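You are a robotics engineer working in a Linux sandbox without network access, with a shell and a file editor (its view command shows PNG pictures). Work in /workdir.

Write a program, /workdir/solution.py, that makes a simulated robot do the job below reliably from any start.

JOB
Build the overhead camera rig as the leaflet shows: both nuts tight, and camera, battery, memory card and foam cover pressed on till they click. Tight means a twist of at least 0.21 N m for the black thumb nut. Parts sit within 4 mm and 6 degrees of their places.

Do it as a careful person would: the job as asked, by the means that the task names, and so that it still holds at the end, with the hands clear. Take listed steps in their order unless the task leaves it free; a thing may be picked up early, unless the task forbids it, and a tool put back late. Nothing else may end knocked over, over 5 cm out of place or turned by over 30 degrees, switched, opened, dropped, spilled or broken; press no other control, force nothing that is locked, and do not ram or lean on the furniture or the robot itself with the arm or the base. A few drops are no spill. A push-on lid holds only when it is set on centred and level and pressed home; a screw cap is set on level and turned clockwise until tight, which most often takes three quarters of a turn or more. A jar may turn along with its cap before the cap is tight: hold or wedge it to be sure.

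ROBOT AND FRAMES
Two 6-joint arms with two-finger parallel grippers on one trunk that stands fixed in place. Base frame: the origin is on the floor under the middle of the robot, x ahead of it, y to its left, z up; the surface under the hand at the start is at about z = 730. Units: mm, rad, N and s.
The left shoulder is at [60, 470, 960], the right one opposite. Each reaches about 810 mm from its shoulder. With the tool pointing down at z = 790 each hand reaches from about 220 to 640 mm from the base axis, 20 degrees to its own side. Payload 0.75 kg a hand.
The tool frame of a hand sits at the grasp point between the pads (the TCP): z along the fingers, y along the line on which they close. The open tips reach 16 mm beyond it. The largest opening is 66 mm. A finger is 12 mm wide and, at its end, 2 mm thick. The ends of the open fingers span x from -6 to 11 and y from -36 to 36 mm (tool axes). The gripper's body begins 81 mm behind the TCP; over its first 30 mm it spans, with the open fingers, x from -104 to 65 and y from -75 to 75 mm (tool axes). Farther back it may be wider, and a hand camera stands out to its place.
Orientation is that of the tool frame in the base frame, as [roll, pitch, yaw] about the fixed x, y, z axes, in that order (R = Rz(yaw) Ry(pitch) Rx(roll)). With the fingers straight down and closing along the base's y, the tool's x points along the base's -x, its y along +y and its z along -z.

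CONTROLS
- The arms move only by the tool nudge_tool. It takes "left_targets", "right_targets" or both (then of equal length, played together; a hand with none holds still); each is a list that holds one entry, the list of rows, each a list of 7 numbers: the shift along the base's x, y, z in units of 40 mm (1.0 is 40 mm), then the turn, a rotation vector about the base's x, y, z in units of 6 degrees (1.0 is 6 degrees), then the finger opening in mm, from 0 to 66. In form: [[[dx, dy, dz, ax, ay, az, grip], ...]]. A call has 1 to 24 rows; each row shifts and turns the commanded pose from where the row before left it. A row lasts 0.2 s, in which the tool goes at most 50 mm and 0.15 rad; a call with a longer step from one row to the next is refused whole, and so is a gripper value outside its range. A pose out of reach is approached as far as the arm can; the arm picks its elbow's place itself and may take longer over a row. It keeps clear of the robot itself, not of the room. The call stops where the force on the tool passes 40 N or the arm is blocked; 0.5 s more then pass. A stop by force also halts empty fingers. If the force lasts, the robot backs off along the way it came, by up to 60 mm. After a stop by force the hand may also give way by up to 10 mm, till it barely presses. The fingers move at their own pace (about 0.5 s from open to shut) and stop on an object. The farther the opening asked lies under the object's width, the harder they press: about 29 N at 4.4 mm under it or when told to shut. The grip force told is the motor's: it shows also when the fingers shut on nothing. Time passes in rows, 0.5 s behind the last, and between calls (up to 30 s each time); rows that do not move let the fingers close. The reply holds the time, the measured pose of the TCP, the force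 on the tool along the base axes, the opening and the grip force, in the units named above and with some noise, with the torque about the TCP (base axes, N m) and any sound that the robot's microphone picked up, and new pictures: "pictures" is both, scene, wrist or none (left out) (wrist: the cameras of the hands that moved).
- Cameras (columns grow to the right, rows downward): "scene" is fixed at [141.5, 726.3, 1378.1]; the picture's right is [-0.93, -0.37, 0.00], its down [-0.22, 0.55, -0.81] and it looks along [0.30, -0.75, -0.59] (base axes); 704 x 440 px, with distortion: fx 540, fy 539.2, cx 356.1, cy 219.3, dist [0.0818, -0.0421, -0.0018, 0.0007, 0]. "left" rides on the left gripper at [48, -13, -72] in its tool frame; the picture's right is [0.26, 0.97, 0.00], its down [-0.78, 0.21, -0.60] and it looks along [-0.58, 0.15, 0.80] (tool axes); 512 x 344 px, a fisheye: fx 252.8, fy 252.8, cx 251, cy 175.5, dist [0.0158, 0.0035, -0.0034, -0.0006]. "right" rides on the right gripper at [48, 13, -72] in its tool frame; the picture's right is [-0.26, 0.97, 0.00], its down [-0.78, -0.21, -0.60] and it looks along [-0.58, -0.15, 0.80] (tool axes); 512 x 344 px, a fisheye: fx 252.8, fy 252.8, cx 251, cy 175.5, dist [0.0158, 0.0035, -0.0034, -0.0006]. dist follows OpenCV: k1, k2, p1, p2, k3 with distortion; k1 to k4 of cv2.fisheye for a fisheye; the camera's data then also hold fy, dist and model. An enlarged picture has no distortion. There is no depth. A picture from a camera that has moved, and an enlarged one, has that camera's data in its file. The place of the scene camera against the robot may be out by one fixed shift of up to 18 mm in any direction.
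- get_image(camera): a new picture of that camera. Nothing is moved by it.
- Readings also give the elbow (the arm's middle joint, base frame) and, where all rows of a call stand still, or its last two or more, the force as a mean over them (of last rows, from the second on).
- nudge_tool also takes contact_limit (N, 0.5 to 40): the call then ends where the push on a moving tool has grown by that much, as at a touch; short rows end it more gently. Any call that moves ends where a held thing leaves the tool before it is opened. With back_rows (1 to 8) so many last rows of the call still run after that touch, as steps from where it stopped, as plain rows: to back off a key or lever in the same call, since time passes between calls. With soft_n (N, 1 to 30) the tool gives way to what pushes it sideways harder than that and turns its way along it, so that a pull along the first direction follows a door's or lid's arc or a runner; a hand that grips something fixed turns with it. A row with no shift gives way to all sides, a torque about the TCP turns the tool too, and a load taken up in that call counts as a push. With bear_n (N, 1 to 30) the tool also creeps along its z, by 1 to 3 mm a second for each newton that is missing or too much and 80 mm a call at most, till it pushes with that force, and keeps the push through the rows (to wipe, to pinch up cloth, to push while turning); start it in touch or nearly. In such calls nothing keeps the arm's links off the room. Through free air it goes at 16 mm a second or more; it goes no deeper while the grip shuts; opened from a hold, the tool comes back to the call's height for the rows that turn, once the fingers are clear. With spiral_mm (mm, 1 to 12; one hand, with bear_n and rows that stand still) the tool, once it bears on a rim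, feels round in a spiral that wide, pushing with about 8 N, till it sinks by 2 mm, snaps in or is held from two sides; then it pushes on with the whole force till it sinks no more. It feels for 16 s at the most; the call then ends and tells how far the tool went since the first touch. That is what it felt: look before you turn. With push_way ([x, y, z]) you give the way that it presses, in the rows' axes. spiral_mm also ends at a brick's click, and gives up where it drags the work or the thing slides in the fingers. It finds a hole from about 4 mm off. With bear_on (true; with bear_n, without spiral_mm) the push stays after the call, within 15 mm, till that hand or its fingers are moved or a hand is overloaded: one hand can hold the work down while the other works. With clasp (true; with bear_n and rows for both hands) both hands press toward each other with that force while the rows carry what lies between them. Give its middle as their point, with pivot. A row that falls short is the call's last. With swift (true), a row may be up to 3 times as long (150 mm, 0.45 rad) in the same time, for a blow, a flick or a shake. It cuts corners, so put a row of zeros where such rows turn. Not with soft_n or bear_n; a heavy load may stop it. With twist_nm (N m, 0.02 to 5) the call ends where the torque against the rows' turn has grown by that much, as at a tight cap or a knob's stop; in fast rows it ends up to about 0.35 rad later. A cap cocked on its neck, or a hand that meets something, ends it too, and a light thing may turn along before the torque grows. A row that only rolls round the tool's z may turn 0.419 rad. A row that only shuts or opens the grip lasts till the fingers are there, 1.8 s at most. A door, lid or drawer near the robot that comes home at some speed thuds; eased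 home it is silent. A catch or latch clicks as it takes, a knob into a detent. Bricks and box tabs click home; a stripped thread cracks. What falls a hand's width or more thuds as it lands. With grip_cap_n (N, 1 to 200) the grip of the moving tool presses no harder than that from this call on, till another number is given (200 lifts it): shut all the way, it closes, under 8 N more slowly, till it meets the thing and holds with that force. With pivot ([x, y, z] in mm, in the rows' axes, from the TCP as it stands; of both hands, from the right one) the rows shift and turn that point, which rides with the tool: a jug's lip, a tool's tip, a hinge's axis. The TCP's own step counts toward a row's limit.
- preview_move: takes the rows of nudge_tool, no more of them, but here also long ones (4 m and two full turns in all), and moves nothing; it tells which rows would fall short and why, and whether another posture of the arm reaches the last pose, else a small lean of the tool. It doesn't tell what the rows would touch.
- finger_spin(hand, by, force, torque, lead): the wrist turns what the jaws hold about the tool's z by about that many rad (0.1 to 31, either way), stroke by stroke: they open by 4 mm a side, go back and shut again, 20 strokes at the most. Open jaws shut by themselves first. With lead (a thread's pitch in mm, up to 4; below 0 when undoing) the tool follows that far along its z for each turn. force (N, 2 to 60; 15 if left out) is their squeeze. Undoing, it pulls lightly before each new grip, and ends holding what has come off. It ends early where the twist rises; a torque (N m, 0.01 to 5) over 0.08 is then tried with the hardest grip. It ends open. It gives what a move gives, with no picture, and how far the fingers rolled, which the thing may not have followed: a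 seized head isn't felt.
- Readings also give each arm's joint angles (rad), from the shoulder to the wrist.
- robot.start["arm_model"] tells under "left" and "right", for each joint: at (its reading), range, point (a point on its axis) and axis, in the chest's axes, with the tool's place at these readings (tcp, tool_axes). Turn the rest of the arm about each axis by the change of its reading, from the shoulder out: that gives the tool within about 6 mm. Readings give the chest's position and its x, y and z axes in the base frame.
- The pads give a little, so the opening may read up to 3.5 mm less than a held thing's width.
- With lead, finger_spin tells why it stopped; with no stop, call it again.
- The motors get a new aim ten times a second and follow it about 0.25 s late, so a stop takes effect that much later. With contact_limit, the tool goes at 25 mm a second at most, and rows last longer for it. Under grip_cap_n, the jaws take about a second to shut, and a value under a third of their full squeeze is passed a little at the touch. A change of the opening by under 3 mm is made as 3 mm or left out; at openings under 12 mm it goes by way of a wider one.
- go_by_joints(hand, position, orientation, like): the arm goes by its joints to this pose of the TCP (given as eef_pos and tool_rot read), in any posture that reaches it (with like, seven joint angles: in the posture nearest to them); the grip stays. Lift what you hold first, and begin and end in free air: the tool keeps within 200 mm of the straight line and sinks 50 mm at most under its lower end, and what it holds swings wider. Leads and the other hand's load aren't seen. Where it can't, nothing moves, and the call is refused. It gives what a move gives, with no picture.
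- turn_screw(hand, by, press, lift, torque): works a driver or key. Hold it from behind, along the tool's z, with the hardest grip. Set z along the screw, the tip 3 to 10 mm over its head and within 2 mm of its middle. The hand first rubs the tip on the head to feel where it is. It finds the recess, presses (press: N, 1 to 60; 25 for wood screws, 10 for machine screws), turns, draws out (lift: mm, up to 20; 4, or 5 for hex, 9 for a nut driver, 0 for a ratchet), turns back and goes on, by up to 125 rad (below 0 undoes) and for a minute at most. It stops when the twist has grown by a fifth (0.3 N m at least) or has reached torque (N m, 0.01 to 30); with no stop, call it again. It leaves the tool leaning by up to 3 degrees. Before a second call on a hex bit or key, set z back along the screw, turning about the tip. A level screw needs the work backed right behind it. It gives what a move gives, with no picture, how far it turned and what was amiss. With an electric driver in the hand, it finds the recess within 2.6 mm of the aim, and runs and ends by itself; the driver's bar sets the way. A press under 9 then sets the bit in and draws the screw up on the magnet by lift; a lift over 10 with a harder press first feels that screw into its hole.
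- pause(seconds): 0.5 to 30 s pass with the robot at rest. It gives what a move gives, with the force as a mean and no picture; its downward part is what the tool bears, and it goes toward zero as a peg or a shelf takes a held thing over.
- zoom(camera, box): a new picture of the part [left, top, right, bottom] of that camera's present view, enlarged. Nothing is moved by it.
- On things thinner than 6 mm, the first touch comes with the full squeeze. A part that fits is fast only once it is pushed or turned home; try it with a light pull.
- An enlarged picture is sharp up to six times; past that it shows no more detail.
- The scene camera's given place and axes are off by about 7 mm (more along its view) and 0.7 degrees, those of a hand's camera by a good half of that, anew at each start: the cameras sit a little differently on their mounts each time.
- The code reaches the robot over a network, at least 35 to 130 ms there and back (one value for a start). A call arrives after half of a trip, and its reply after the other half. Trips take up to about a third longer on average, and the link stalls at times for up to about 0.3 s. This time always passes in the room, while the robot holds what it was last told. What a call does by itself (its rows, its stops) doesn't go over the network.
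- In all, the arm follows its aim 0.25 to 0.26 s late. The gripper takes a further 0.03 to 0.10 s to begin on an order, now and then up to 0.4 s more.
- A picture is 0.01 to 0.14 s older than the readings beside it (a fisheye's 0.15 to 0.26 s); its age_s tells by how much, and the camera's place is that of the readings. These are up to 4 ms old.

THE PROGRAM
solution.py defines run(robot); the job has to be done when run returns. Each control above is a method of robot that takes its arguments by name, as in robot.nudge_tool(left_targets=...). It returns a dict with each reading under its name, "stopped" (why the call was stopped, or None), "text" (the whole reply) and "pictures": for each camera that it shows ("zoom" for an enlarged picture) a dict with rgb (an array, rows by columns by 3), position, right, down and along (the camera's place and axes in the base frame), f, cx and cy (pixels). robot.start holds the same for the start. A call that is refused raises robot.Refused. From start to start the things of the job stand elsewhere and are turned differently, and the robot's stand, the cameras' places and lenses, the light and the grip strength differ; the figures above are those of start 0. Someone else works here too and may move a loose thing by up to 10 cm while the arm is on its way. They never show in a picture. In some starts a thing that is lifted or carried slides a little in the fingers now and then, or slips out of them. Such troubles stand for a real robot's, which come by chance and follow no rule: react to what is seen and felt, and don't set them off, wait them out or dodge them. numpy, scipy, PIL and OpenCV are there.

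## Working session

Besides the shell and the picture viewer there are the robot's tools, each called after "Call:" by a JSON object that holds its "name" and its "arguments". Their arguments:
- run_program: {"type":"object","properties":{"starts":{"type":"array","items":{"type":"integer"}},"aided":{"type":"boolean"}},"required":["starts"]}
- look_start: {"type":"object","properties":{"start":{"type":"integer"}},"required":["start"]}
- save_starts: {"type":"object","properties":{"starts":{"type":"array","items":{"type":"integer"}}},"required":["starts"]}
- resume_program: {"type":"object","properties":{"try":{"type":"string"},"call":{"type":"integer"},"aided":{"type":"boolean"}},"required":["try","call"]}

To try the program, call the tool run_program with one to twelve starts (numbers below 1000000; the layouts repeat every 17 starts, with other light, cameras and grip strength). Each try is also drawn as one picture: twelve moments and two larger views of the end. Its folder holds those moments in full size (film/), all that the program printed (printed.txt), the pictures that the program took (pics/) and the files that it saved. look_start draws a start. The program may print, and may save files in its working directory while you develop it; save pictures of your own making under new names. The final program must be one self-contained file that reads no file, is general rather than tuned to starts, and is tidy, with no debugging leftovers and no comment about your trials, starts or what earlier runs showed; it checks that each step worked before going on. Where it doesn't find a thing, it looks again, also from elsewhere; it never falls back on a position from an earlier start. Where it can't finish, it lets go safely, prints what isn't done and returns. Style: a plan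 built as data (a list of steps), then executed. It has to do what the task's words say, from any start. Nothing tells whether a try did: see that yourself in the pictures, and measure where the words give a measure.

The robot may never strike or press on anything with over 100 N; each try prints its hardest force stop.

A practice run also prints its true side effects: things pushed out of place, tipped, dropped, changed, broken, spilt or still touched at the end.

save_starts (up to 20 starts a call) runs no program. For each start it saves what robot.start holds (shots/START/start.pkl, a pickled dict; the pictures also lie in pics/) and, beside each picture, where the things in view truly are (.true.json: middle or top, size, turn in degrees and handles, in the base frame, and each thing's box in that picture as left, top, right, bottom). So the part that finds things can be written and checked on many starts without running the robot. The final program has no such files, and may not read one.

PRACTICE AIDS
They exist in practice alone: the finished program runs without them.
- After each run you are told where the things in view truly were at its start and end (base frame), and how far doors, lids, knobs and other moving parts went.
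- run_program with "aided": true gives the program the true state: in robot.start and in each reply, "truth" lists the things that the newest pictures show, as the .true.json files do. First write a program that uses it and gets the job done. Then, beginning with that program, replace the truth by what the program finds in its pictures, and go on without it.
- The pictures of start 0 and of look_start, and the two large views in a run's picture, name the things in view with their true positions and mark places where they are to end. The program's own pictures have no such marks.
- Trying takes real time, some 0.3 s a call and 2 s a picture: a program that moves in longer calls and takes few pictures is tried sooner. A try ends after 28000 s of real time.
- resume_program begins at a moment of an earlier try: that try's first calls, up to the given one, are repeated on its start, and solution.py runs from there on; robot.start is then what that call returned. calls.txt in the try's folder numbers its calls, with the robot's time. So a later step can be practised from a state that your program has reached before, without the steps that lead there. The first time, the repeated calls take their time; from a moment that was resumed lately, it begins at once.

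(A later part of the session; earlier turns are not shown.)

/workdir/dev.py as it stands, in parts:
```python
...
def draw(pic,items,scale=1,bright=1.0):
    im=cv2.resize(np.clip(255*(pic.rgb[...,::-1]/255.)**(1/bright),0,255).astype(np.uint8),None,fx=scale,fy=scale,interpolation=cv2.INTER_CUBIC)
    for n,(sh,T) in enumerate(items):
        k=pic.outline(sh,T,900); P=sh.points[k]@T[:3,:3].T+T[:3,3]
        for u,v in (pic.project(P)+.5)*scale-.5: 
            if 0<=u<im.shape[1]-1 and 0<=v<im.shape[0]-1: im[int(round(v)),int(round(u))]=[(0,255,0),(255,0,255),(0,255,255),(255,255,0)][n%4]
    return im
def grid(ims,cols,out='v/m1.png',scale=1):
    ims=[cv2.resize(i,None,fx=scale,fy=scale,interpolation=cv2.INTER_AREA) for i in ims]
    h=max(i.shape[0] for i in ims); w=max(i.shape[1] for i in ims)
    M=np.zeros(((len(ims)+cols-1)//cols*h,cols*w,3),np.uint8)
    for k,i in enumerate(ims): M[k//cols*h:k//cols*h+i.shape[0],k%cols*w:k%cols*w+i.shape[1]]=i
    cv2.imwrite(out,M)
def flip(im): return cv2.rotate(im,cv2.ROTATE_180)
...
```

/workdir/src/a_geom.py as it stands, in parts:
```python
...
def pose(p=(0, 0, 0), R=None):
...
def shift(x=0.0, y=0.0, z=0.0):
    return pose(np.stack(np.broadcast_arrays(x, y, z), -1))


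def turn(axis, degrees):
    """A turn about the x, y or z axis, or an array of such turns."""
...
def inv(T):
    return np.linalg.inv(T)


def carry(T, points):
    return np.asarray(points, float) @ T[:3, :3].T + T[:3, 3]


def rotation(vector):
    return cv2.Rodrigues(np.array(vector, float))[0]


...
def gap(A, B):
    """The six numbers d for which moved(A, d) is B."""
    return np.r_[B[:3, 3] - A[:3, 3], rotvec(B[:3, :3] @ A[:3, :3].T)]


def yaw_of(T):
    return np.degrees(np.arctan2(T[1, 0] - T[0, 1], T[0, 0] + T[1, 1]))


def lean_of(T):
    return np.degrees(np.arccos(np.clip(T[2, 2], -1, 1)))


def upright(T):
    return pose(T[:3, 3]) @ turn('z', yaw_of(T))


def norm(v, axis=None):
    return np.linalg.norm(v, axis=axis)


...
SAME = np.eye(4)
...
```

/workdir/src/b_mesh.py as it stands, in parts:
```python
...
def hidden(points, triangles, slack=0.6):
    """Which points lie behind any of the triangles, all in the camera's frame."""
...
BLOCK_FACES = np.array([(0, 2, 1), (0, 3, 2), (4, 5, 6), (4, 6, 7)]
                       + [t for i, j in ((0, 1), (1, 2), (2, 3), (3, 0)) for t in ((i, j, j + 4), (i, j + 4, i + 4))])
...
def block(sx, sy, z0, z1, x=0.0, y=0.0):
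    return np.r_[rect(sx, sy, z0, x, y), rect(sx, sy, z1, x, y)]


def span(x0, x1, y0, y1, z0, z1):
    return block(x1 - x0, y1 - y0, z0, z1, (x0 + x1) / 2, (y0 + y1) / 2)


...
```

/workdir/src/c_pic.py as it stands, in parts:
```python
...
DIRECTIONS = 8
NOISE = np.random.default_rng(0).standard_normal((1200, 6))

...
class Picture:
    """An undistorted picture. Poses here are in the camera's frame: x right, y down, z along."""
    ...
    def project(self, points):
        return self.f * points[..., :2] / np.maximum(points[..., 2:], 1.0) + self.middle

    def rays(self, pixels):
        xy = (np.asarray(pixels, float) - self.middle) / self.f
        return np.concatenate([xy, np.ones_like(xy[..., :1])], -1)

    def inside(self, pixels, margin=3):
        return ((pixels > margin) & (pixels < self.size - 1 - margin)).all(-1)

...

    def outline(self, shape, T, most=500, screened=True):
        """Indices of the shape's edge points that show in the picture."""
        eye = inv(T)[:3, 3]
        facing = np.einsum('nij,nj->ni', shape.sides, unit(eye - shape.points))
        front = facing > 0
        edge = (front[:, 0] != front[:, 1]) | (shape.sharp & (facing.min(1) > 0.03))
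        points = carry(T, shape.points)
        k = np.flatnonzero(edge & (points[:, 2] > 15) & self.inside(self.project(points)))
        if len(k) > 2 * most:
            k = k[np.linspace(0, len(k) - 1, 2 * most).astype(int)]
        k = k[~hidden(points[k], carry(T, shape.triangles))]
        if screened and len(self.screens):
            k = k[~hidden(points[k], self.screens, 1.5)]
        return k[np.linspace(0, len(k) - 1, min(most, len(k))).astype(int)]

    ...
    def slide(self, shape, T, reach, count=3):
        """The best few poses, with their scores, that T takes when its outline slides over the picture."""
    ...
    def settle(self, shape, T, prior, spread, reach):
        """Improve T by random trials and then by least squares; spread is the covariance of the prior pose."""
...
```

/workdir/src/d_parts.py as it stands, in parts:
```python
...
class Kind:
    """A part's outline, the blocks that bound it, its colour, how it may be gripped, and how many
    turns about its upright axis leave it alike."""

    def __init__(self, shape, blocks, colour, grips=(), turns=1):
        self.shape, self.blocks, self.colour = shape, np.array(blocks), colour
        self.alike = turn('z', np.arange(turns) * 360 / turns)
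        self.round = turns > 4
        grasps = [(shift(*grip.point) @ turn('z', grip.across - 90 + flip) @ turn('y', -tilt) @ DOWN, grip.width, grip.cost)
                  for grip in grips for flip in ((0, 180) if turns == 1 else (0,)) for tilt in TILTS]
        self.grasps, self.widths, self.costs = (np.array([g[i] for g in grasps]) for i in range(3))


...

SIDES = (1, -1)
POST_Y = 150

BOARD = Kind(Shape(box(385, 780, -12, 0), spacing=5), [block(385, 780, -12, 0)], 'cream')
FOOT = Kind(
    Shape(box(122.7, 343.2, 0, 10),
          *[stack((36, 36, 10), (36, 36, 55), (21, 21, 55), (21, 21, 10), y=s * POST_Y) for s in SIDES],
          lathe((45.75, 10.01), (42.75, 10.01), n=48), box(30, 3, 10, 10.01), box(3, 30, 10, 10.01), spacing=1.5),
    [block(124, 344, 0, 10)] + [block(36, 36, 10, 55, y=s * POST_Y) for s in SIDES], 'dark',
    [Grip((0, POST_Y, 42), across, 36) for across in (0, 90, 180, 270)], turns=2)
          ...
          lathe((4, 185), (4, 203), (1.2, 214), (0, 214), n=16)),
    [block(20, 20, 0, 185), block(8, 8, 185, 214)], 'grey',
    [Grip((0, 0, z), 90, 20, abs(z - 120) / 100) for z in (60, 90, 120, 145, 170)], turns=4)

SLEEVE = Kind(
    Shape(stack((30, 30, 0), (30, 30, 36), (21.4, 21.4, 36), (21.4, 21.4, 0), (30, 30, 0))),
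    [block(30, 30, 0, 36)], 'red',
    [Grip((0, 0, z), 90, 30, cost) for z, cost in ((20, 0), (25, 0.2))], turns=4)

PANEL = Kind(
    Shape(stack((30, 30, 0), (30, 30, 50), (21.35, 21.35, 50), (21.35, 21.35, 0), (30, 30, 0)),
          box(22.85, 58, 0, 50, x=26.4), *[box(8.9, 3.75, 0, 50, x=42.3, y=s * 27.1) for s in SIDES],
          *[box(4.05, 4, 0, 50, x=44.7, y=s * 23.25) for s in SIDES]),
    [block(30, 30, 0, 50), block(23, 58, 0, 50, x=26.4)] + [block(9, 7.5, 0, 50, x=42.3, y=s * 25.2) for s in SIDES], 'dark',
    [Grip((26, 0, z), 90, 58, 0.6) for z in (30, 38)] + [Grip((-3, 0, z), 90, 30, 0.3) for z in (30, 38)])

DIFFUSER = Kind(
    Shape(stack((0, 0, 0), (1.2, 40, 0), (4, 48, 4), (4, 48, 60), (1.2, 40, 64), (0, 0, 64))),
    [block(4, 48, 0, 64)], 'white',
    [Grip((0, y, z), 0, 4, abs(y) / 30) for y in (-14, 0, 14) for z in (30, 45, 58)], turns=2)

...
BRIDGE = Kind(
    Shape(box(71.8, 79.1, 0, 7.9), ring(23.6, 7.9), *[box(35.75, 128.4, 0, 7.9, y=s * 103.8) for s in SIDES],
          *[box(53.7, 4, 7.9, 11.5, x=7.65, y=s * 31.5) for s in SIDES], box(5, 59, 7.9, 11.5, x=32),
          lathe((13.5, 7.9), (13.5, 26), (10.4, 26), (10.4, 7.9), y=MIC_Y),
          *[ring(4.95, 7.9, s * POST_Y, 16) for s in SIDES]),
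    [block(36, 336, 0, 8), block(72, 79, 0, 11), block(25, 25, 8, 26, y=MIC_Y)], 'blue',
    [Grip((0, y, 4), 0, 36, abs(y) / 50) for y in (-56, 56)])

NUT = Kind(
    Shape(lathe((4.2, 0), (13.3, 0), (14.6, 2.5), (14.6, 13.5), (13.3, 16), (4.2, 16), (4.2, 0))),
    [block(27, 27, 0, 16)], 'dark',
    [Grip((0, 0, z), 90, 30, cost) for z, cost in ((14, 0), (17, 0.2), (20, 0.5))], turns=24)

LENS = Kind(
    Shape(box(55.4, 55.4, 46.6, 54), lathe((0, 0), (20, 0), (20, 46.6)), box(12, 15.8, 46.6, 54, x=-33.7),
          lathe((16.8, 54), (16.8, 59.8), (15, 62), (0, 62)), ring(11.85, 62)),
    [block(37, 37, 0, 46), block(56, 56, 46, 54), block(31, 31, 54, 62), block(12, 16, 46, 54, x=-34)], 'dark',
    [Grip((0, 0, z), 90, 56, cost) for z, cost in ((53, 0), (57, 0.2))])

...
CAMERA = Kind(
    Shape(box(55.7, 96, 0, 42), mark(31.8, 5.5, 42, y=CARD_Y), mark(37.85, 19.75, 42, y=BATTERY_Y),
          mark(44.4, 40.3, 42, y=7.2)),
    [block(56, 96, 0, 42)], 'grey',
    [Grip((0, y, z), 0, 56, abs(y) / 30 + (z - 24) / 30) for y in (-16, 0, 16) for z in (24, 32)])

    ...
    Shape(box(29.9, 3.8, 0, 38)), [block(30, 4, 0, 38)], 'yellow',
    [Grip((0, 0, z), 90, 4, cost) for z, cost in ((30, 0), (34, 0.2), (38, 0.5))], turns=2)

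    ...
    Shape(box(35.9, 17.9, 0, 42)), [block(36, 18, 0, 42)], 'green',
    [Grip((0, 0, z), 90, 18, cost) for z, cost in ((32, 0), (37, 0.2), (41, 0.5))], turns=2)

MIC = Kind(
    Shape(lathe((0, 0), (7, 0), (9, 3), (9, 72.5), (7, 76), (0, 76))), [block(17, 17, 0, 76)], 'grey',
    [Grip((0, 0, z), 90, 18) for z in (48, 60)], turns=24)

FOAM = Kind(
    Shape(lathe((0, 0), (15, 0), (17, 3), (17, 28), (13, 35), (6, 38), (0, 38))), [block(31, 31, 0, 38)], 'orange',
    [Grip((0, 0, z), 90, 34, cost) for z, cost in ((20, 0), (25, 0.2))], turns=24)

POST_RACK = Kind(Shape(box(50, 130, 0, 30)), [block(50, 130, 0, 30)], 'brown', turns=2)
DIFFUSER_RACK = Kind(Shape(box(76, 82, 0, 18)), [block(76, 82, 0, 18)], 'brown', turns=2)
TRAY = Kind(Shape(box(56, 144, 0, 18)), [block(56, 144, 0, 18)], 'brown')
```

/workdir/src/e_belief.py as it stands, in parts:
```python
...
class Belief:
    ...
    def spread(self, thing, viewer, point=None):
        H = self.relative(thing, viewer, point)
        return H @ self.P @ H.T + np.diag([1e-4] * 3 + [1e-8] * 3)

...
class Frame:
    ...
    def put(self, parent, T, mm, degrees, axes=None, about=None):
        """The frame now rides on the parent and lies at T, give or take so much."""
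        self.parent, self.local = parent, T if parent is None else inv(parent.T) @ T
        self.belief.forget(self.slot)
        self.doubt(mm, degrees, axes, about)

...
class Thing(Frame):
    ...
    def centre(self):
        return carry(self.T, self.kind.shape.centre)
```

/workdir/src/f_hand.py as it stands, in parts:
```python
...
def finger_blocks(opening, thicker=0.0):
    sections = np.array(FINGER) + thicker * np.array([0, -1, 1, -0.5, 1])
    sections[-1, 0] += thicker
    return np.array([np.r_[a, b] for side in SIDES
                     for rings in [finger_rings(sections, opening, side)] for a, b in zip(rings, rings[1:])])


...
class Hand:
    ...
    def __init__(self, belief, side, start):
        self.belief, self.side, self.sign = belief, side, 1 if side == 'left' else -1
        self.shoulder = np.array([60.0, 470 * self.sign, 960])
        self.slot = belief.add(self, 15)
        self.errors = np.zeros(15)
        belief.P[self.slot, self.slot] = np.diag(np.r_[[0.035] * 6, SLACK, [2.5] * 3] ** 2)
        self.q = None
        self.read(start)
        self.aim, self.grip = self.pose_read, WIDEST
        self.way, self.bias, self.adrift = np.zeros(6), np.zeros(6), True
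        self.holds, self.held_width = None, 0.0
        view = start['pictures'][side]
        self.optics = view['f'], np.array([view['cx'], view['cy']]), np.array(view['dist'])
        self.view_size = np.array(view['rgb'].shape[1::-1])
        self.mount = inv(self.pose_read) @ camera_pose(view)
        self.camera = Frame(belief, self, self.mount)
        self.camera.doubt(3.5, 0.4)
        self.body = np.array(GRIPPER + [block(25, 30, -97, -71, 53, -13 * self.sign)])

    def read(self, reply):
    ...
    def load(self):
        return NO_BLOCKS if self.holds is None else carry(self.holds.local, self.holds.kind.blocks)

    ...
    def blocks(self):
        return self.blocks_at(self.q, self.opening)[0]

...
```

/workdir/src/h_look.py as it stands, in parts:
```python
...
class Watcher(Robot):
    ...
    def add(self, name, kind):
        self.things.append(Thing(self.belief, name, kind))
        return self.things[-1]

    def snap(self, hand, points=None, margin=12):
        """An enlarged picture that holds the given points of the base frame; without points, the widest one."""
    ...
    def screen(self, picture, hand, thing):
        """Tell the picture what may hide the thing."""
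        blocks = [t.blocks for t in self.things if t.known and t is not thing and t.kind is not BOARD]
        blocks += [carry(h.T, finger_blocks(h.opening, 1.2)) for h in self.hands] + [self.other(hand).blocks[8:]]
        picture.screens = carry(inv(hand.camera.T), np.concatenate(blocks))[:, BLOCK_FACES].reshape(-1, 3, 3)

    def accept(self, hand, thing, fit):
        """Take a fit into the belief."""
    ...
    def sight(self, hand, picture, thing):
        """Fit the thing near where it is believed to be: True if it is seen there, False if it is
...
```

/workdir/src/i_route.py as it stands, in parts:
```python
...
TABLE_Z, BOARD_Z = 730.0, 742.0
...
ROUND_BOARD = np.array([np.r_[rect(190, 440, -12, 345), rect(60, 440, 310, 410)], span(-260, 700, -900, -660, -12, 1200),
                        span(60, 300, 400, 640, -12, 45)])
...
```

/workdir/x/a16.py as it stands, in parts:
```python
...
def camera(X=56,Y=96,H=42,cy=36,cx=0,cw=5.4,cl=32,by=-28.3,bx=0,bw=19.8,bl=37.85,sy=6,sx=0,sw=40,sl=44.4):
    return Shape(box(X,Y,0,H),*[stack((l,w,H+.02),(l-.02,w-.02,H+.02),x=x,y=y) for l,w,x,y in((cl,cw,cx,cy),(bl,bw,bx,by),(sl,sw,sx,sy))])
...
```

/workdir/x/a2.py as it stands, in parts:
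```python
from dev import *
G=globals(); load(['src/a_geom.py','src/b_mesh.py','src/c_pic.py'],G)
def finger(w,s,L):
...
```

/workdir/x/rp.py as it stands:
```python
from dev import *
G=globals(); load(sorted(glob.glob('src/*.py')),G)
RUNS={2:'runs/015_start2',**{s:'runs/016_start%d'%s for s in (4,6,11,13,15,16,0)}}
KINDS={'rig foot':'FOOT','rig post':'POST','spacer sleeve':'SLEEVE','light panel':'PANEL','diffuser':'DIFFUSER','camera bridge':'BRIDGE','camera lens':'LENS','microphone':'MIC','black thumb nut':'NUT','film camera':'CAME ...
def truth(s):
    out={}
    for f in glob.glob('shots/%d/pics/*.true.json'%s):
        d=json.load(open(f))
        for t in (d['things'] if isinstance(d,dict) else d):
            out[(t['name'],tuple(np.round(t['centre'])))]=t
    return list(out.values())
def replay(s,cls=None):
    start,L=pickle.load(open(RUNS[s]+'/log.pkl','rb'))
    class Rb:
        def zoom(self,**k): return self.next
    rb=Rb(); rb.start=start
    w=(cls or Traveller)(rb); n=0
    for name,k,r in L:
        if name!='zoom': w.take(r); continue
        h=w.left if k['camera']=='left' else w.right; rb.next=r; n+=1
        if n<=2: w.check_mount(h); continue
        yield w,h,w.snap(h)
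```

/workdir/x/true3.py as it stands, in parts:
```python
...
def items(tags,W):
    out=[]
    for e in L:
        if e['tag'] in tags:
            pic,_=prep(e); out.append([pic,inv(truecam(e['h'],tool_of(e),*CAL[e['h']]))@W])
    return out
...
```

```bash
cd /workdir && cat >> x/rp.py <<'E'
def true_pose(t):
    k=G[KINDS[t['name']]]; yaw=t['yaw']+(0 if t['name'] in('light panel','diffuser') else 90)
    T=pose(t['centre'])@turn('z',yaw)
    c=k.shape.centre.copy()
    return k,T@pose(-c)
E
cat > x/t3.py <<'E'
exec(open('x/rp.py').read())
import collections
S=collections.defaultdict(list); ims=[]
for s in RUNS:
    first=True
    for w,h,pic in replay(s):
        if first:
            first=False
            for t in truth(s):
                k,T=true_pose(t); th=w.add(t['name'],k); th.put(None,T,0.5,0.4); th.known=True; th.tilt=t['tilt']
            br=[t for t in w.things if t.kind is BRIDGE][0]; ft=[t for t in w.things if t.kind is FOOT][0]
        r=[w.sight(h,pic,t) for t in (br,ft)]
        print(s,h.side,r,(h.errors[:6]*1e3).round(),end=' | ') if False in r else 0
        if True not in r: continue
        for t in w.things:
            if not t.known or t.tilt>2: continue
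            w.screen(pic,h,t); T=inv(h.camera.T)@t.T
            c=carry(T,t.kind.shape.centre)
            if len(pic.outline(t.kind.shape,T,60))<50 or hidden(c[None],pic.screens).any(): continue
            m=np.zeros((512,512),np.uint8)
            for tr in pic.project(carry(T,t.kind.shape.triangles)): cv2.fillConvexPoly(m,np.round(tr).astype(np.int32),1)
            o=np.zeros_like(m)
            for tr in pic.project(carry(inv(h.camera.T)@h.T,finger_blocks(66,2))[:,BLOCK_FACES].reshape(-1,3,3)): cv2.fillConvexPoly(o,np.round(tr).astype(np.int32),1)
            m=cv2.erode(m,None,iterations=2)*(1-o)
            if m.sum()>30: S[t.name].append(np.r_[np.median(cv2.cvtColor(pic.rgb,cv2.COLOR_RGB2HSV_FULL)[m>0],0),np.percentile(pic.rgb.max(2)[o==0],90)])
    ims.append(flip(draw(pic,[(t.kind.shape,inv(h.camera.T)@t.T) for t in w.things if t.known])))
grid(ims,4,scale=.75)
print()
for n,v in S.items():
    v=np.array(v); v[:,0]=(v[:,0]+64)%256-64; v[:,2]/=v[:,3]/100
    print(n,len(v),*[np.percentile(v[:,i],[0,5,50,95,100]).round() for i in range(3)])
E
./py x/t3.py 2>&1 | cut -c1-1200 | head -60
```

```text
rig foot 84 [-43. -43.  24. 154. 171.] [ 5.  6. 18. 45. 46.] [35. 36. 39. 47. 56.]
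spacer sleeve 120 [ 3.  4.  6.  9. 10.] [106. 125. 170. 193. 199.] [38. 45. 53. 79. 98.]
diffuser 113 [ 18.  20.  24.  33. 128.] [  4.  27.  48.  85. 136.] [36. 49. 67. 79. 84.]
rig post 94 [18. 20. 24. 28. 29.] [ 56.  60.  90. 134. 154.] [36. 50. 61. 72. 79.]
camera bridge 95 [152. 152. 153. 156. 156.] [ 57.  77. 104. 142. 153.] [55. 59. 68. 81. 85.]
black thumb nut 97 [ 12.  14.  24. 154. 155.] [ 6.  8. 30. 67. 87.] [15. 15. 26. 39. 49.]
film camera 28 [ 13.  19.  29. 147. 155.] [ 6.  8. 26. 51. 69.] [29. 31. 40. 56. 76.]
light panel 88 [-43.  20.  26. 144. 149.] [ 6. 10. 41. 87. 96.] [14. 15. 24. 37. 43.]
microphone 45 [19. 20. 23. 27. 43.] [ 33.  52.  84. 117. 120.] [33. 35. 41. 55. 62.]
camera lens 53 [ 11.  14.  25. 153. 154.] [ 6.  9. 25. 56. 83.] [17. 24. 35. 52. 67.]
camera battery 29 [ 76.  83.  94. 103. 107.] [115. 115. 125. 143. 148.] [26. 27. 34. 59. 69.]
memory card 3 [28. 28. 28. 30. 30.] [210. 211. 217. 227. 228.] [53. 54. 56. 59. 59.]
```

View /workdir/v/m1.png

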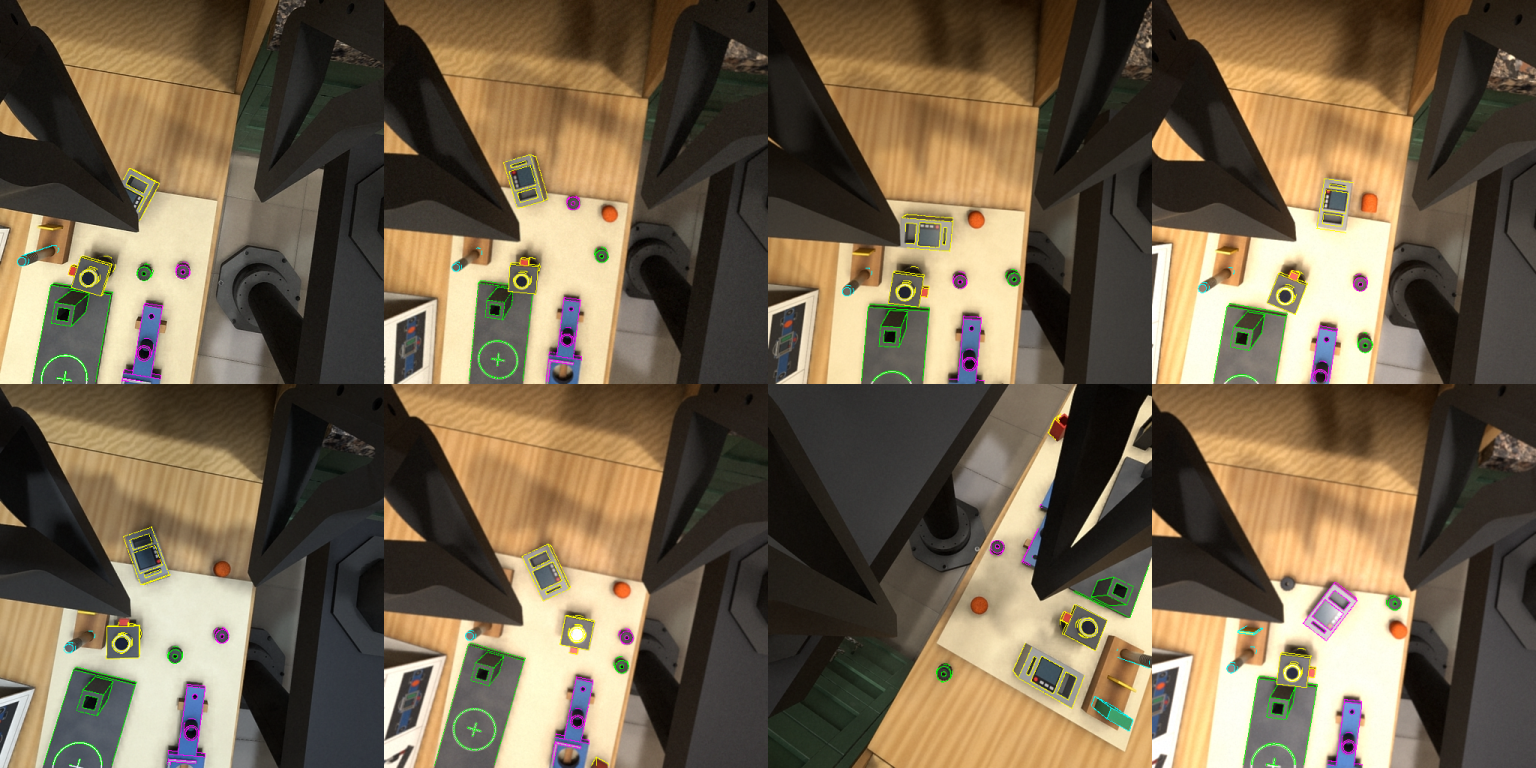

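```bash
cd /workdir && cat > x/t4.py <<'E'
exec(open('x/rp.py').read())
ims=[]
def crop(rgb,half,tag):
    hsv=cv2.cvtColor(rgb,cv2.COLOR_RGB2HSV_FULL).astype(int)
    m=((hsv[...,0]>8)&(hsv[...,0]<20)&(hsv[...,1]>205)&(hsv[...,2]>90)).astype(np.float32)
    d=cv2.blur(m,(half//2,half//2)); v,u=np.unravel_index(d.argmax(),d.shape)
    if d.max()<.5: return None
    im=cv2.resize(cv2.getRectSubPix(rgb[...,::-1].copy(),(2*half,2*half),(float(u),float(v))),(150,150),interpolation=cv2.INTER_CUBIC)
    cv2.putText(im,tag,(3,12),0,.45,(255,0,0),1); return im
for s in range(17):
    st=pickle.load(open('shots/%d/start.pkl'%s,'rb'))
    for c in ('scene','right'):
        im=crop(st['pictures'][c]['rgb'],18 if c=='scene' else 24,'%d %s'%(s,c))
        ims.append(im if im is not None else np.zeros((150,150,3),np.uint8))
for w,h,pic in replay(11):
    if h.side=='right':
        im=crop(pic.rgb,32,'11')
        if im is not None: ims.append(im)
grid(ims,10)
E
./py x/t4.py
```

```text
(no output)
```

View /workdir/v/m1.png

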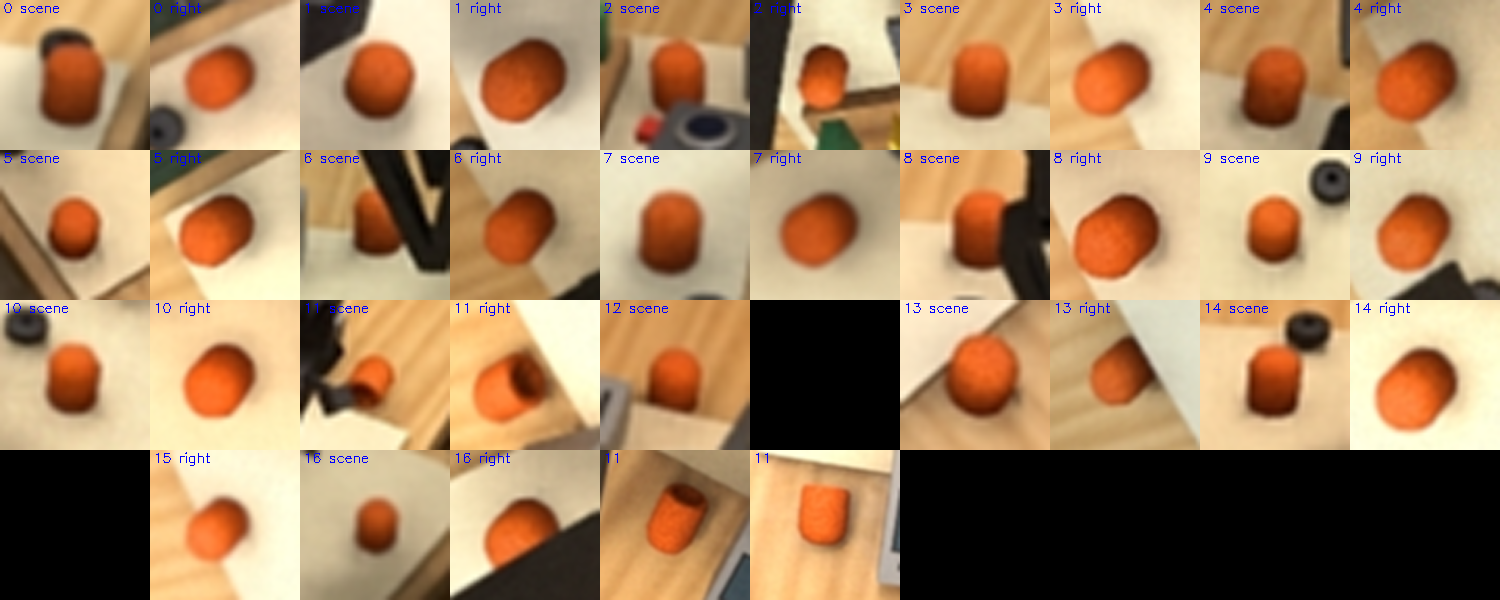

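```bash
cd /workdir && ./py - <<'E'
s=open('src/c_pic.py').read()
s=s.replace("""NOISE = np.random""","""# Ranges of hue and saturation (of 256) and of brightness (per cent of the picture's white).
COLOURS = {'blue': ((135, 175), (58, 300), (25, 200)), 'red': ((-14, 12), (90, 300), (12, 200)),
           'orange': ((5, 20), (180, 300), (20, 200)), 'yellow': ((23, 40), (180, 300), (25, 200)),
           'green': ((62, 122), (70, 300), (10, 200)), 'brown': ((10, 25), (85, 200), (20, 80)),
           'dark': ((-99, 300), (-99, 110), (-99, 60)), 'grey': ((-99, 300), (-99, 85), (-99, 75)),
           'pale': ((-99, 300), (-99, 150), (25, 200))}
NOISE = np.random""")
s=s.replace("""    def outline(self, shape""","""    def tint(self, colour):
        \"\"\"How well each pixel has the colour, from 0 to 1. Pale things count only where they show edges.\"\"\"
        hsv = cv2.cvtColor(cv2.GaussianBlur(self.rgb, (0, 0), 1), cv2.COLOR_RGB2HSV_FULL).astype(np.float32)
        hsv[..., 0] = (hsv[..., 0] + 40) % 256 - 40
        hsv[..., 2] *= 100 / np.percentile(hsv[::4, ::4, 2], 93)
        low, high = np.float32(COLOURS[colour]).T
        tint = np.clip(0.5 + np.minimum(hsv - low, high - hsv) / np.float32((4, 30, 20)), 0, 1).min(2)
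        if colour == 'pale':
            tint *= np.clip(cv2.morphologyEx(self.tone, cv2.MORPH_GRADIENT, np.ones((7, 7))).max(2) / 15 - 0.5, 0, 1)
        return tint

    def cover(self, solids, grow=0):
        \"\"\"The pixels that convex bodies, given by their corners, cover.\"\"\"
        mask = np.zeros(self.size[::-1], np.uint8)
        for corners in np.clip(self.project(solids[solids[..., 2].max(1) > 5]), -3e4, 3e4).round().astype(np.int32):
            cv2.fillConvexPoly(mask, cv2.convexHull(corners), 1)
        return cv2.dilate(mask, None, iterations=grow) > 0

    def outline(self, shape""")
open('src/c_pic.py','w').write(s)

s=open('src/d_parts.py').read()
s=s.replace('''    """A part's outline, the blocks that bound it, its colour, how it may be gripped, and how many
    turns about its upright axis leave it alike."""

    def __init__(self, shape, blocks, colour, grips=(), turns=1):
        self.shape, self.blocks, self.colour = shape, np.array(blocks), colour
''','''    """A part's outline, the blocks that bound it, its colour, how it may be gripped, how many turns
    about its upright axis leave it alike, and the turns by which it may have tumbled."""

    def __init__(self, shape, blocks, colour, grips=(), turns=1, tumbles=(), props=0):
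        self.shape, self.blocks, self.colour = shape, np.array(blocks), colour
        self.size = shape.high - shape.low
        self.rests = [shift(*-carry(T, shape.centre)[:2], props - carry(T, shape.corners)[:, 2].min()) @ T
                      for T in (SAME, *tumbles)]
''')
s=s.replace("SIDES = (1, -1)\n","SIDES = (1, -1)\nON_FACE, ON_BACK, ON_SIDE, ON_FLANK, ON_HEAD = turn('y', 90), turn('y', -90), turn('x', 90), turn('x', -90), turn('x', 180)\n")
s=s.replace("[block(20, 20, 0, 185), block(8, 8, 185, 214)], 'grey',","[block(20, 20, 0, 185), block(8, 8, 185, 214)], 'pale',")
s=s.replace("for z in (60, 90, 120, 145, 170)], turns=4)","for z in (60, 90, 120, 145, 170)], turns=4, tumbles=[ON_SIDE])")
s=s.replace("((20, 0), (25, 0.2))], turns=4)","((20, 0), (25, 0.2))], turns=4, tumbles=[ON_SIDE])")
s=s.replace("for z in (30, 38)])\n","for z in (30, 38)],\n    tumbles=[ON_FACE, ON_BACK, ON_SIDE, ON_FLANK])\n")
s=s.replace("[block(4, 48, 0, 64)], 'white',","[block(4, 48, 0, 64)], 'pale',")
s=s.replace("for z in (30, 45, 58)], turns=2)","for z in (30, 45, 58)], turns=2, tumbles=[ON_FACE])")
s=s.replace("for y in (-56, 56)])","for y in (-56, 56)], props=14)")
s=s.replace("(20, 0.5))], turns=24)","(20, 0.5))], turns=24, tumbles=[ON_SIDE])")
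s=s.replace("((53, 0), (57, 0.2))])","((53, 0), (57, 0.2))], tumbles=[ON_FACE, ON_SIDE, ON_FLANK, ON_HEAD])")
s=s.replace("for z in (24, 32)])","for z in (24, 32)],\n    tumbles=[ON_FACE, ON_BACK, ON_HEAD])")
s=s.replace("(38, 0.5))], turns=2)","(38, 0.5))], turns=2, tumbles=[ON_FACE @ turn('z', 90)])")
s=s.replace("(41, 0.5))], turns=2)","(41, 0.5))], turns=2, tumbles=[ON_FACE, ON_SIDE])")
s=s.replace("[block(17, 17, 0, 76)], 'grey',","[block(17, 17, 0, 76)], 'pale',")
s=s.replace("for z in (48, 60)], turns=24)","for z in (48, 60)], turns=24, tumbles=[ON_SIDE])")
s=s.replace("((20, 0), (25, 0.2))], turns=24)","((20, 0), (25, 0.2))], turns=24, tumbles=[ON_SIDE, ON_HEAD])")
s=s.replace("ON_FACE @ turn('z', 90)","ON_SIDE")
open('src/d_parts.py','w').write(s)

s=open('src/h_look.py').read()
s=s.replace("""        picture.screens = carry(inv(hand.camera.T), np.concatenate(blocks))[:, BLOCK_FACES].reshape(-1, 3, 3)
""","""        blocks = carry(inv(hand.camera.T), np.concatenate(blocks))
        picture.screens = blocks[:, BLOCK_FACES].reshape(-1, 3, 3)
        return blocks
""")
open('src/h_look.py','w').write(s)
E
cat > src/j_find.py <<'E'


# ---------------------------------------------------------------- finding things

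HALF_BOARD = BOARD.size[:2] / 2
BRIDGE_ON_BOARD = shift(-95, 0, 14)
SURE_FIT = 0.55


def laid(kind, T):
    """A pose on the board's plane let down on the board, on the table or across the edge; and whether it is level."""
    centre, corners = carry(T, kind.shape.centre)[:2], carry(T, kind.blocks).reshape(-1, 3)
    i = np.argmax(np.abs(centre) - HALF_BOARD)
    outward = np.eye(3)[i] * np.sign(centre[i])
    beyond = corners[corners[:, 2] < corners[:, 2].min() + 2] @ outward - HALF_BOARD[i]
    over = abs(centre[i]) - HALF_BOARD[i]
    if over < 0:
        return T, over < -8
    if beyond.min() > 0:
        return shift(z=TABLE_Z - BOARD_Z) @ T, beyond.min() > 4
    edge = pose(outward * HALF_BOARD[i])
    tip = rotation(np.cross((0, 0, 1), outward) * np.arcsin((BOARD_Z - TABLE_Z) / max(beyond.max(), 30)))
    return edge @ pose(R=tip) @ inv(edge) @ T, False


class Finder(Traveller):
    """Searches pictures for things whose places are not known."""

    def lay(self, thing, T, level):
        """Believe that the thing lies about at this pose of the board's frame."""
        T = self.board.T @ T
        thing.put(None, T, (8, 8, 0.4 if level else 7), (0.25, 0.25, 8) if level else (8, 8, 8),
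                  axes=SAME, about=carry(T, thing.kind.shape.centre))

    def guesses(self, picture, view, kind, tint, rests):
        """Poses in the board's frame at which the kind's outline fits a patch of its colour, the best first."""
        eye = inv(view)

        def under(pixel, T):
            ray = eye[:3, :3] @ picture.rays(pixel)
            for height in (0, 1):
                centre = carry(laid(kind, T)[0] if height else T, kind.shape.centre)
                T = shift(*(eye[:3, 3] + ray * (centre[2] - eye[2, 3]) / min(ray[2], -0.1))[:2]) @ shift(
                    *-carry(T, kind.shape.centre)[:2]) @ T
            return T

        scale = picture.f * min(-eye[2, 2], 1) / eye[2, 3]
        width = np.sort(kind.size)[1]
        density = cv2.GaussianBlur(cv2.resize(tint, None, fx=0.25, fy=0.25, interpolation=cv2.INTER_AREA),
                                   (0, 0), max(scale * width / 14, 1))
        peaks = np.argwhere((density > 0.22) & (density >= cv2.dilate(density, np.ones((5, 5)))))
        peaks = peaks[np.argsort(-density[peaks[:, 0], peaks[:, 1]])[:6], ::-1] * 4.0 + 1.5
        found = []
        for peak, rest in itertools.product(peaks, rests):
            upright_turns = len(kind.alike) if rest[2, 2] ** 2 > 0.99 else 1
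            count = int(np.ceil(0.55 * scale * norm((rest[:3, :3] @ kind.size)[:2]) / upright_turns))
            for yaw in np.arange(count) * 360 / upright_turns / count:
                T = under(peak, turn('z', yaw) @ rest)
                reach = scale * (0.35 * kind.size.max() + 6)
                for score, seen in picture.slide(kind.shape, view @ laid(kind, T)[0], reach, 1):
                    found.append((score, under(picture.project(carry(seen, kind.shape.centre)), T)))
        best = []
        for _, T in sorted(found, key=lambda guess: -guess[0]):
            if len(best) < 5 and all(norm(gap(T, other) * (1, 1, 1, 30, 30, 30)) > 9 for other in best):
                best.append(T)
        return best

    def judge(self, hand, picture, thing, T, level, tint):
        """Fit the thing near a pose of the board's frame: how well its edges and its colour agree, and the fit."""
        shape = thing.kind.shape
        self.lay(thing, T, level)
        prior = inv(hand.camera.T) @ thing.T
        fit = picture.settle(shape, prior, prior, self.belief.spread(thing, hand.camera), 8)
        shown = len(picture.outline(shape, fit.T, 2000))
        whole = Picture.WHOLE(shape, fit.T)
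        inner = picture.cover(carry(fit.T, shape.triangles))
        rim = picture.cover(carry(fit.T, shape.triangles), 7) & ~picture.cover(carry(fit.T, shape.triangles), 3)
        if shown < 0.6 * whole or not inner.any() or not rim.any():
            return 0.0, fit
        return fit.score + 0.3 * (tint[inner].mean() - tint[rim].mean() - 0.6), fit
E
echo
```

```text
(no output)
```

```bash
cd /workdir && ./py - <<'E'
s=open('src/j_find.py').read()
s=s[:s.index('class Finder')]+'''class Finder(Traveller):
    """Searches pictures for things whose places are not known."""

    def lay(self, thing, T, mm):
        """Believe that the thing lies within so many mm of this pose on the board's plane."""
        T, level = laid(thing.kind, T)
        T = self.board.T @ T
        thing.put(None, T, (mm, mm, 0.4 if level else 5), (0.25, 0.25, mm) if level else (6, 6, mm),
                  axes=SAME, about=carry(T, thing.kind.shape.centre))

    def patches(self, hand, picture, thing):
        """How well each pixel has the thing's colour, and which pixels show the table where nothing known stands."""
        view = inv(hand.camera.T) @ self.board.T
        free = ~picture.cover(self.screen(picture, hand, thing), 3)
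        if self.surveyed:
            free &= picture.cover(carry(view, SEARCHED)) & ~picture.cover(carry(view, ROUND_BOARD[::2]))
        return picture.tint(thing.kind.colour) * free, free

    def guesses(self, hand, picture, thing, rests):
        """Poses on the board's plane at which the thing's outline fits a patch of its colour, the best first."""
        kind, view = thing.kind, inv(hand.camera.T) @ self.board.T
        eye, tint = inv(view), self.patches(hand, picture, thing)[0]

        def under(pixel, T):
            ray = eye[:3, :3] @ picture.rays(pixel)
            centre = carry(laid(kind, T)[0], kind.shape.centre)
            return shift(*(eye[:3, 3] + ray * (centre[2] - eye[2, 3]) / min(ray[2], -0.1) - centre)[:2]) @ T

        scale = picture.f * -eye[2, 2] / eye[2, 3]
        density = cv2.GaussianBlur(cv2.resize(tint, None, fx=0.25, fy=0.25, interpolation=cv2.INTER_AREA),
                                   (0, 0), max(scale * np.sort(kind.size)[1] / 13, 1))
        peaks = np.argwhere((density > 0.25) & (density >= cv2.dilate(density, np.ones((7, 7)))))
        peaks = peaks[np.argsort(-density[peaks[:, 0], peaks[:, 1]])[:5], ::-1] * 4.0 + 1.5
        found = []
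        for peak, rest in itertools.product(peaks, rests):
            period = 360 / len(kind.alike) if abs(rest[2, 2]) > 0.9 else 360
            count = int(period / 360 * 0.6 * scale * norm((rest[:3, :3] @ kind.size)[:2])) + 1
            for yaw in np.arange(count) * period / count:
                T = under(peak, under(peak, turn('z', yaw) @ rest))
                for score, seen in picture.slide(kind.shape, view @ laid(kind, T)[0], scale * (0.3 * kind.size.max() + 5), 1):
                    found.append((score, under(picture.project(carry(seen, kind.shape.centre)), T)))
        best = []
        for score, T in sorted(found, key=lambda guess: -guess[0]):
            if len(best) < 6 and score > 0.25 and all(norm(gap(T, other) * (1, 1, 1, 30, 30, 30)) > 12 for other in best):
                best.append(T)
        return best

    def judge(self, hand, picture, thing, guesses):
        """Fit the thing from each guess: how well edges and colour agree, the guess and the fit, the best first."""
        shape, (tint, free) = thing.kind.shape, self.patches(hand, picture, thing)
        judged = []
        for T, start in guesses:
            self.lay(thing, T, 6)
            prior = inv(hand.camera.T) @ thing.T
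            fit = picture.settle(shape, prior if start is None else start, prior, self.belief.spread(thing, hand.camera), 8)
            inner = picture.cover(carry(fit.T, shape.triangles))
            near, far = (cv2.dilate(inner.astype(np.uint8), None, iterations=n) > 0 for n in (3, 8))
            shown = (inner & free).sum() / (inner.sum() + 1) * picture.inside(picture.project(carry(fit.T, shape.points))).mean()
            if shown > 0.6:
                colour = tint[inner & free].mean() - tint[far & ~near].mean()
                judged.append((fit.score + 0.3 * (colour + shown - 1.7) - 0.04 * (T[2, 2] < 0.9), T, fit))
        return sorted(judged, key=lambda entry: -entry[0])

    def search(self, hand, picture, thing):
        """Look for the thing all over a wide picture, and make sure of it in an enlarged one."""
        judged, rests = [], thing.kind.rests
        for some in (rests[:1], rests[1:]):
            if not judged or judged[0][0] < PLAIN_FIT or thing.kind.round:
                judged += self.judge(hand, picture, thing, [(T, None) for T in self.guesses(hand, picture, thing, some)])
                judged.sort(key=lambda entry: -entry[0])
        if not judged or judged[0][0] < SURE_FIT - 0.1:
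            return False
        place = judged[0][2].T
        close = self.snap(hand, carry(hand.camera.T @ place, thing.kind.shape.corners))
        judged = self.judge(hand, close, thing, [(T, fit.T) for worth, T, fit in judged[:4] if worth > judged[0][0] - 0.2])
        if not judged or judged[0][0] < SURE_FIT:
            return False
        self.lay(thing, judged[0][1], 60)
        self.accept(hand, thing, judged[0][2])
        thing.known = True
        return True
'''
s=s.replace("SURE_FIT = 0.55\n","SEARCHED = np.array([span(-200, 270, -520, 520, -12, 40)])\nSURE_FIT, PLAIN_FIT = 0.55, 0.72\n")
open('src/j_find.py','w').write(s)
s=open('x/rp.py').read()
s=s.replace("""        def zoom(self,**k): return self.next
""","""        def zoom(self,**k):
            if self.fresh: self.fresh=False; return self.next
            v=dict(self.next['pictures']['zoom']); h=w.left if k['camera']=='left' else w.right
            f,m,_=h.optics; b=np.array(k['box'],float); c=np.array([[b[0],b[1]],[b[2],b[3]],[b[0],b[3]],[b[2],b[1]]])-m; r=norm(c,1)[:,None]
            p=np.tan(r/f)*c/r*v['f']+(v['cx'],v['cy']); mid=(p.min(0)+p.max(0))/2; z=min(2.0,512/np.ptp(p,axis=0).max())
            A=np.array([[z,0,255.5-z*mid[0]],[0,z,255.5-z*mid[1]]])
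            v['rgb']=cv2.warpAffine(v['rgb'],A,(512,512),flags=cv2.INTER_CUBIC,borderMode=cv2.BORDER_REPLICATE); v['f']*=z; v['cx'],v['cy']=A@(v['cx'],v['cy'],1)
            return {'pictures':{'zoom':v}}
""").replace("rb.next=r; n+=1","rb.next=r; rb.fresh=True; n+=1").replace("cls or Traveller","cls or Finder")
open('x/rp.py','w').write(s)
E
cat > x/t5.py <<'E'
exec(open('x/rp.py').read())
ims=[]
J=Finder.judge
def judge(self,hand,picture,thing,guesses):
    r=J(self,hand,picture,thing,guesses); self.last=[round(float(e[0]),2) for e in r[:3]]; return r
Finder.judge=judge
for s in [int(a) for a in sys.argv[1:]] or RUNS:
    t0=time.time(); TR=[true_pose(t) for t in truth(s)]
    for n,(w,h,pic) in enumerate(replay(s)):
        if n==0:
            for name in 'BRIDGE FOOT POST_RACK DIFFUSER_RACK TRAY CAMERA PANEL PANEL LENS SLEEVE SLEEVE FOAM NUT NUT'.split(): w.add(name,G[name])
            br=w.things[1]
        for t in w.things:
            if t.known: w.sight(h,pic,t)
        failed=set()
        for t in w.things[1:]:
            if not t.known and t.kind not in failed and (t is br or br.known):
                if w.search(h,pic,t):
                    t.note=(n,w.last)
                    if t is br:
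                        w.board.put(None,shift(z=BOARD_Z-(br.T[2,3]-14))@upright(br.T)@inv(BRIDGE_ON_BOARD),(25,25,.3),(.1,.1,3)); w.board.known=w.surveyed=True
                        print(s,'board',w.sight(h,pic,w.board))
                else: failed.add(t.kind)
    print('start',s,'%.1f s'%(time.time()-t0))
    for t in w.things[1:]:
        if not t.known: print('   ',t.name,'MISSING'); continue
        c=[T for k,T in TR if k is t.kind]
        if c:
            T=min(c,key=lambda T:norm(carry(T,t.kind.shape.centre)-t.centre)); e=t.centre-carry(T,t.kind.shape.centre); dy=(yaw_of(t.T)-yaw_of(T)+180/len(t.kind.alike))%(360/len(t.kind.alike))-180/len(t.kind.alike)
            if norm(e)>3.5 or (abs(dy)>2.5 and not t.kind.round) or t.note[1][0]<.65: print('   ',t.name,t.note,'err',e.round(1),round(dy,1),'lean',round(lean_of(t.T),1))
        else: print('   ',t.name,t.note,(inv(w.board.T)@t.T)[:3,3].round(1),round(yaw_of(inv(w.board.T)@t.T),1),round(lean_of(t.T),1))
    print('    bridge on board',(inv(w.board.T)@br.T)[:3,3].round(1))
E
./py x/t5.py 2 11 2>&1 | cut -c1-200
```

```text
2 board True
start 2 37.9 s
    BRIDGE (0, [0.62, 0.51]) err [-13.8  -5.4  -0.7] 0.3 lean 0.3
    FOOT (1, [0.7]) err [-7.4 -9.5  0.7] 0.0 lean 0.1
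    POST_RACK (4, [0.75, 0.75]) [123.3 290.    1.1] -179.3 0.4
    DIFFUSER_RACK (7, [0.55, 0.52, 0.49]) [-106.1  333.2    0.4] 179.9 0.2
    TRAY (9, [0.55, 0.53, 0.34]) [ 110.9 -260.3    0. ] -2.2 0.2
    CAMERA (0, [0.71]) err [-10.2  -7.1   0.2] 2.0 lean 0.2
    PANEL (5, [0.58, 0.47, 0.41]) err [ -6.6 -10.6   1.3] 1.4 lean 0.2
    PANEL MISSING
    LENS (2, [0.62, 0.6, 0.6]) err [-12.3  -3.5  -0.2] 1.1 lean 0.2
    SLEEVE (0, [0.57]) err [-14.4  -6.7  -0.3] 0.2 lean 0.1
    SLEEVE (0, [0.59, 0.58, 0.54]) err [-13.1  -6.2  -0.1] -1.0 lean 0.1
    FOAM (2, [0.56, 0.55, 0.51]) [  55.2 -319.9   -0.4] -4.8 0.1
    NUT (2, [0.62, 0.61, 0.61]) err [-12.4  -8.5  -0.6] -1.5 lean 0.1
    NUT (5, [0.56, 0.51]) err [-142.9  561.1   16.7] -2.0 lean 82.9
    bridge on board [-97.9   5.   13.8]
11 board True
start 11 28.5 s
    BRIDGE (0, [0.64, 0.63, 0.55]) err [6.4 1.1 0.5] 0.7 lean 0.2
    FOOT (0, [0.7, 0.7]) err [7.2 2.6 1.4] 0.7 lean 0.2
    POST_RACK MISSING
    DIFFUSER_RACK (2, [0.59, 0.57, 0.56]) [ 137.  -255.5    2.8] 90.0 0.4
    TRAY MISSING
    CAMERA (0, [0.89, 0.89]) err [10.3 -0.1 -1.1] 0.6 lean 10.5
    PANEL (3, [0.63, 0.53, 0.38]) err [4.3 4.5 1.4] 0.1 lean 13.0
    PANEL MISSING
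    LENS (2, [0.63, 0.59, 0.58]) err [9.2 1.  0.5] 1.2 lean 0.4
    SLEEVE (0, [0.75, 0.74]) err [ 6.1  1.4 -0. ] 1.7 lean 0.1
    SLEEVE (0, [0.69, 0.69]) err [ 4.4  2.  -0. ] 0.8 lean 0.1
    FOAM (9, [0.76, 0.66, 0.57]) [-141.6 -405.     6.5] 2.4 90.0
    NUT (0, [0.65, 0.56, 0.55]) err [ 8.5  0.5 -0.8] 5.8 lean 0.1
    NUT (0, [0.55, 0.53, 0.52]) err [8.  0.6 0.2] 5.2 lean 0.0
    bridge on board [-97.8   1.2  14.8]
```

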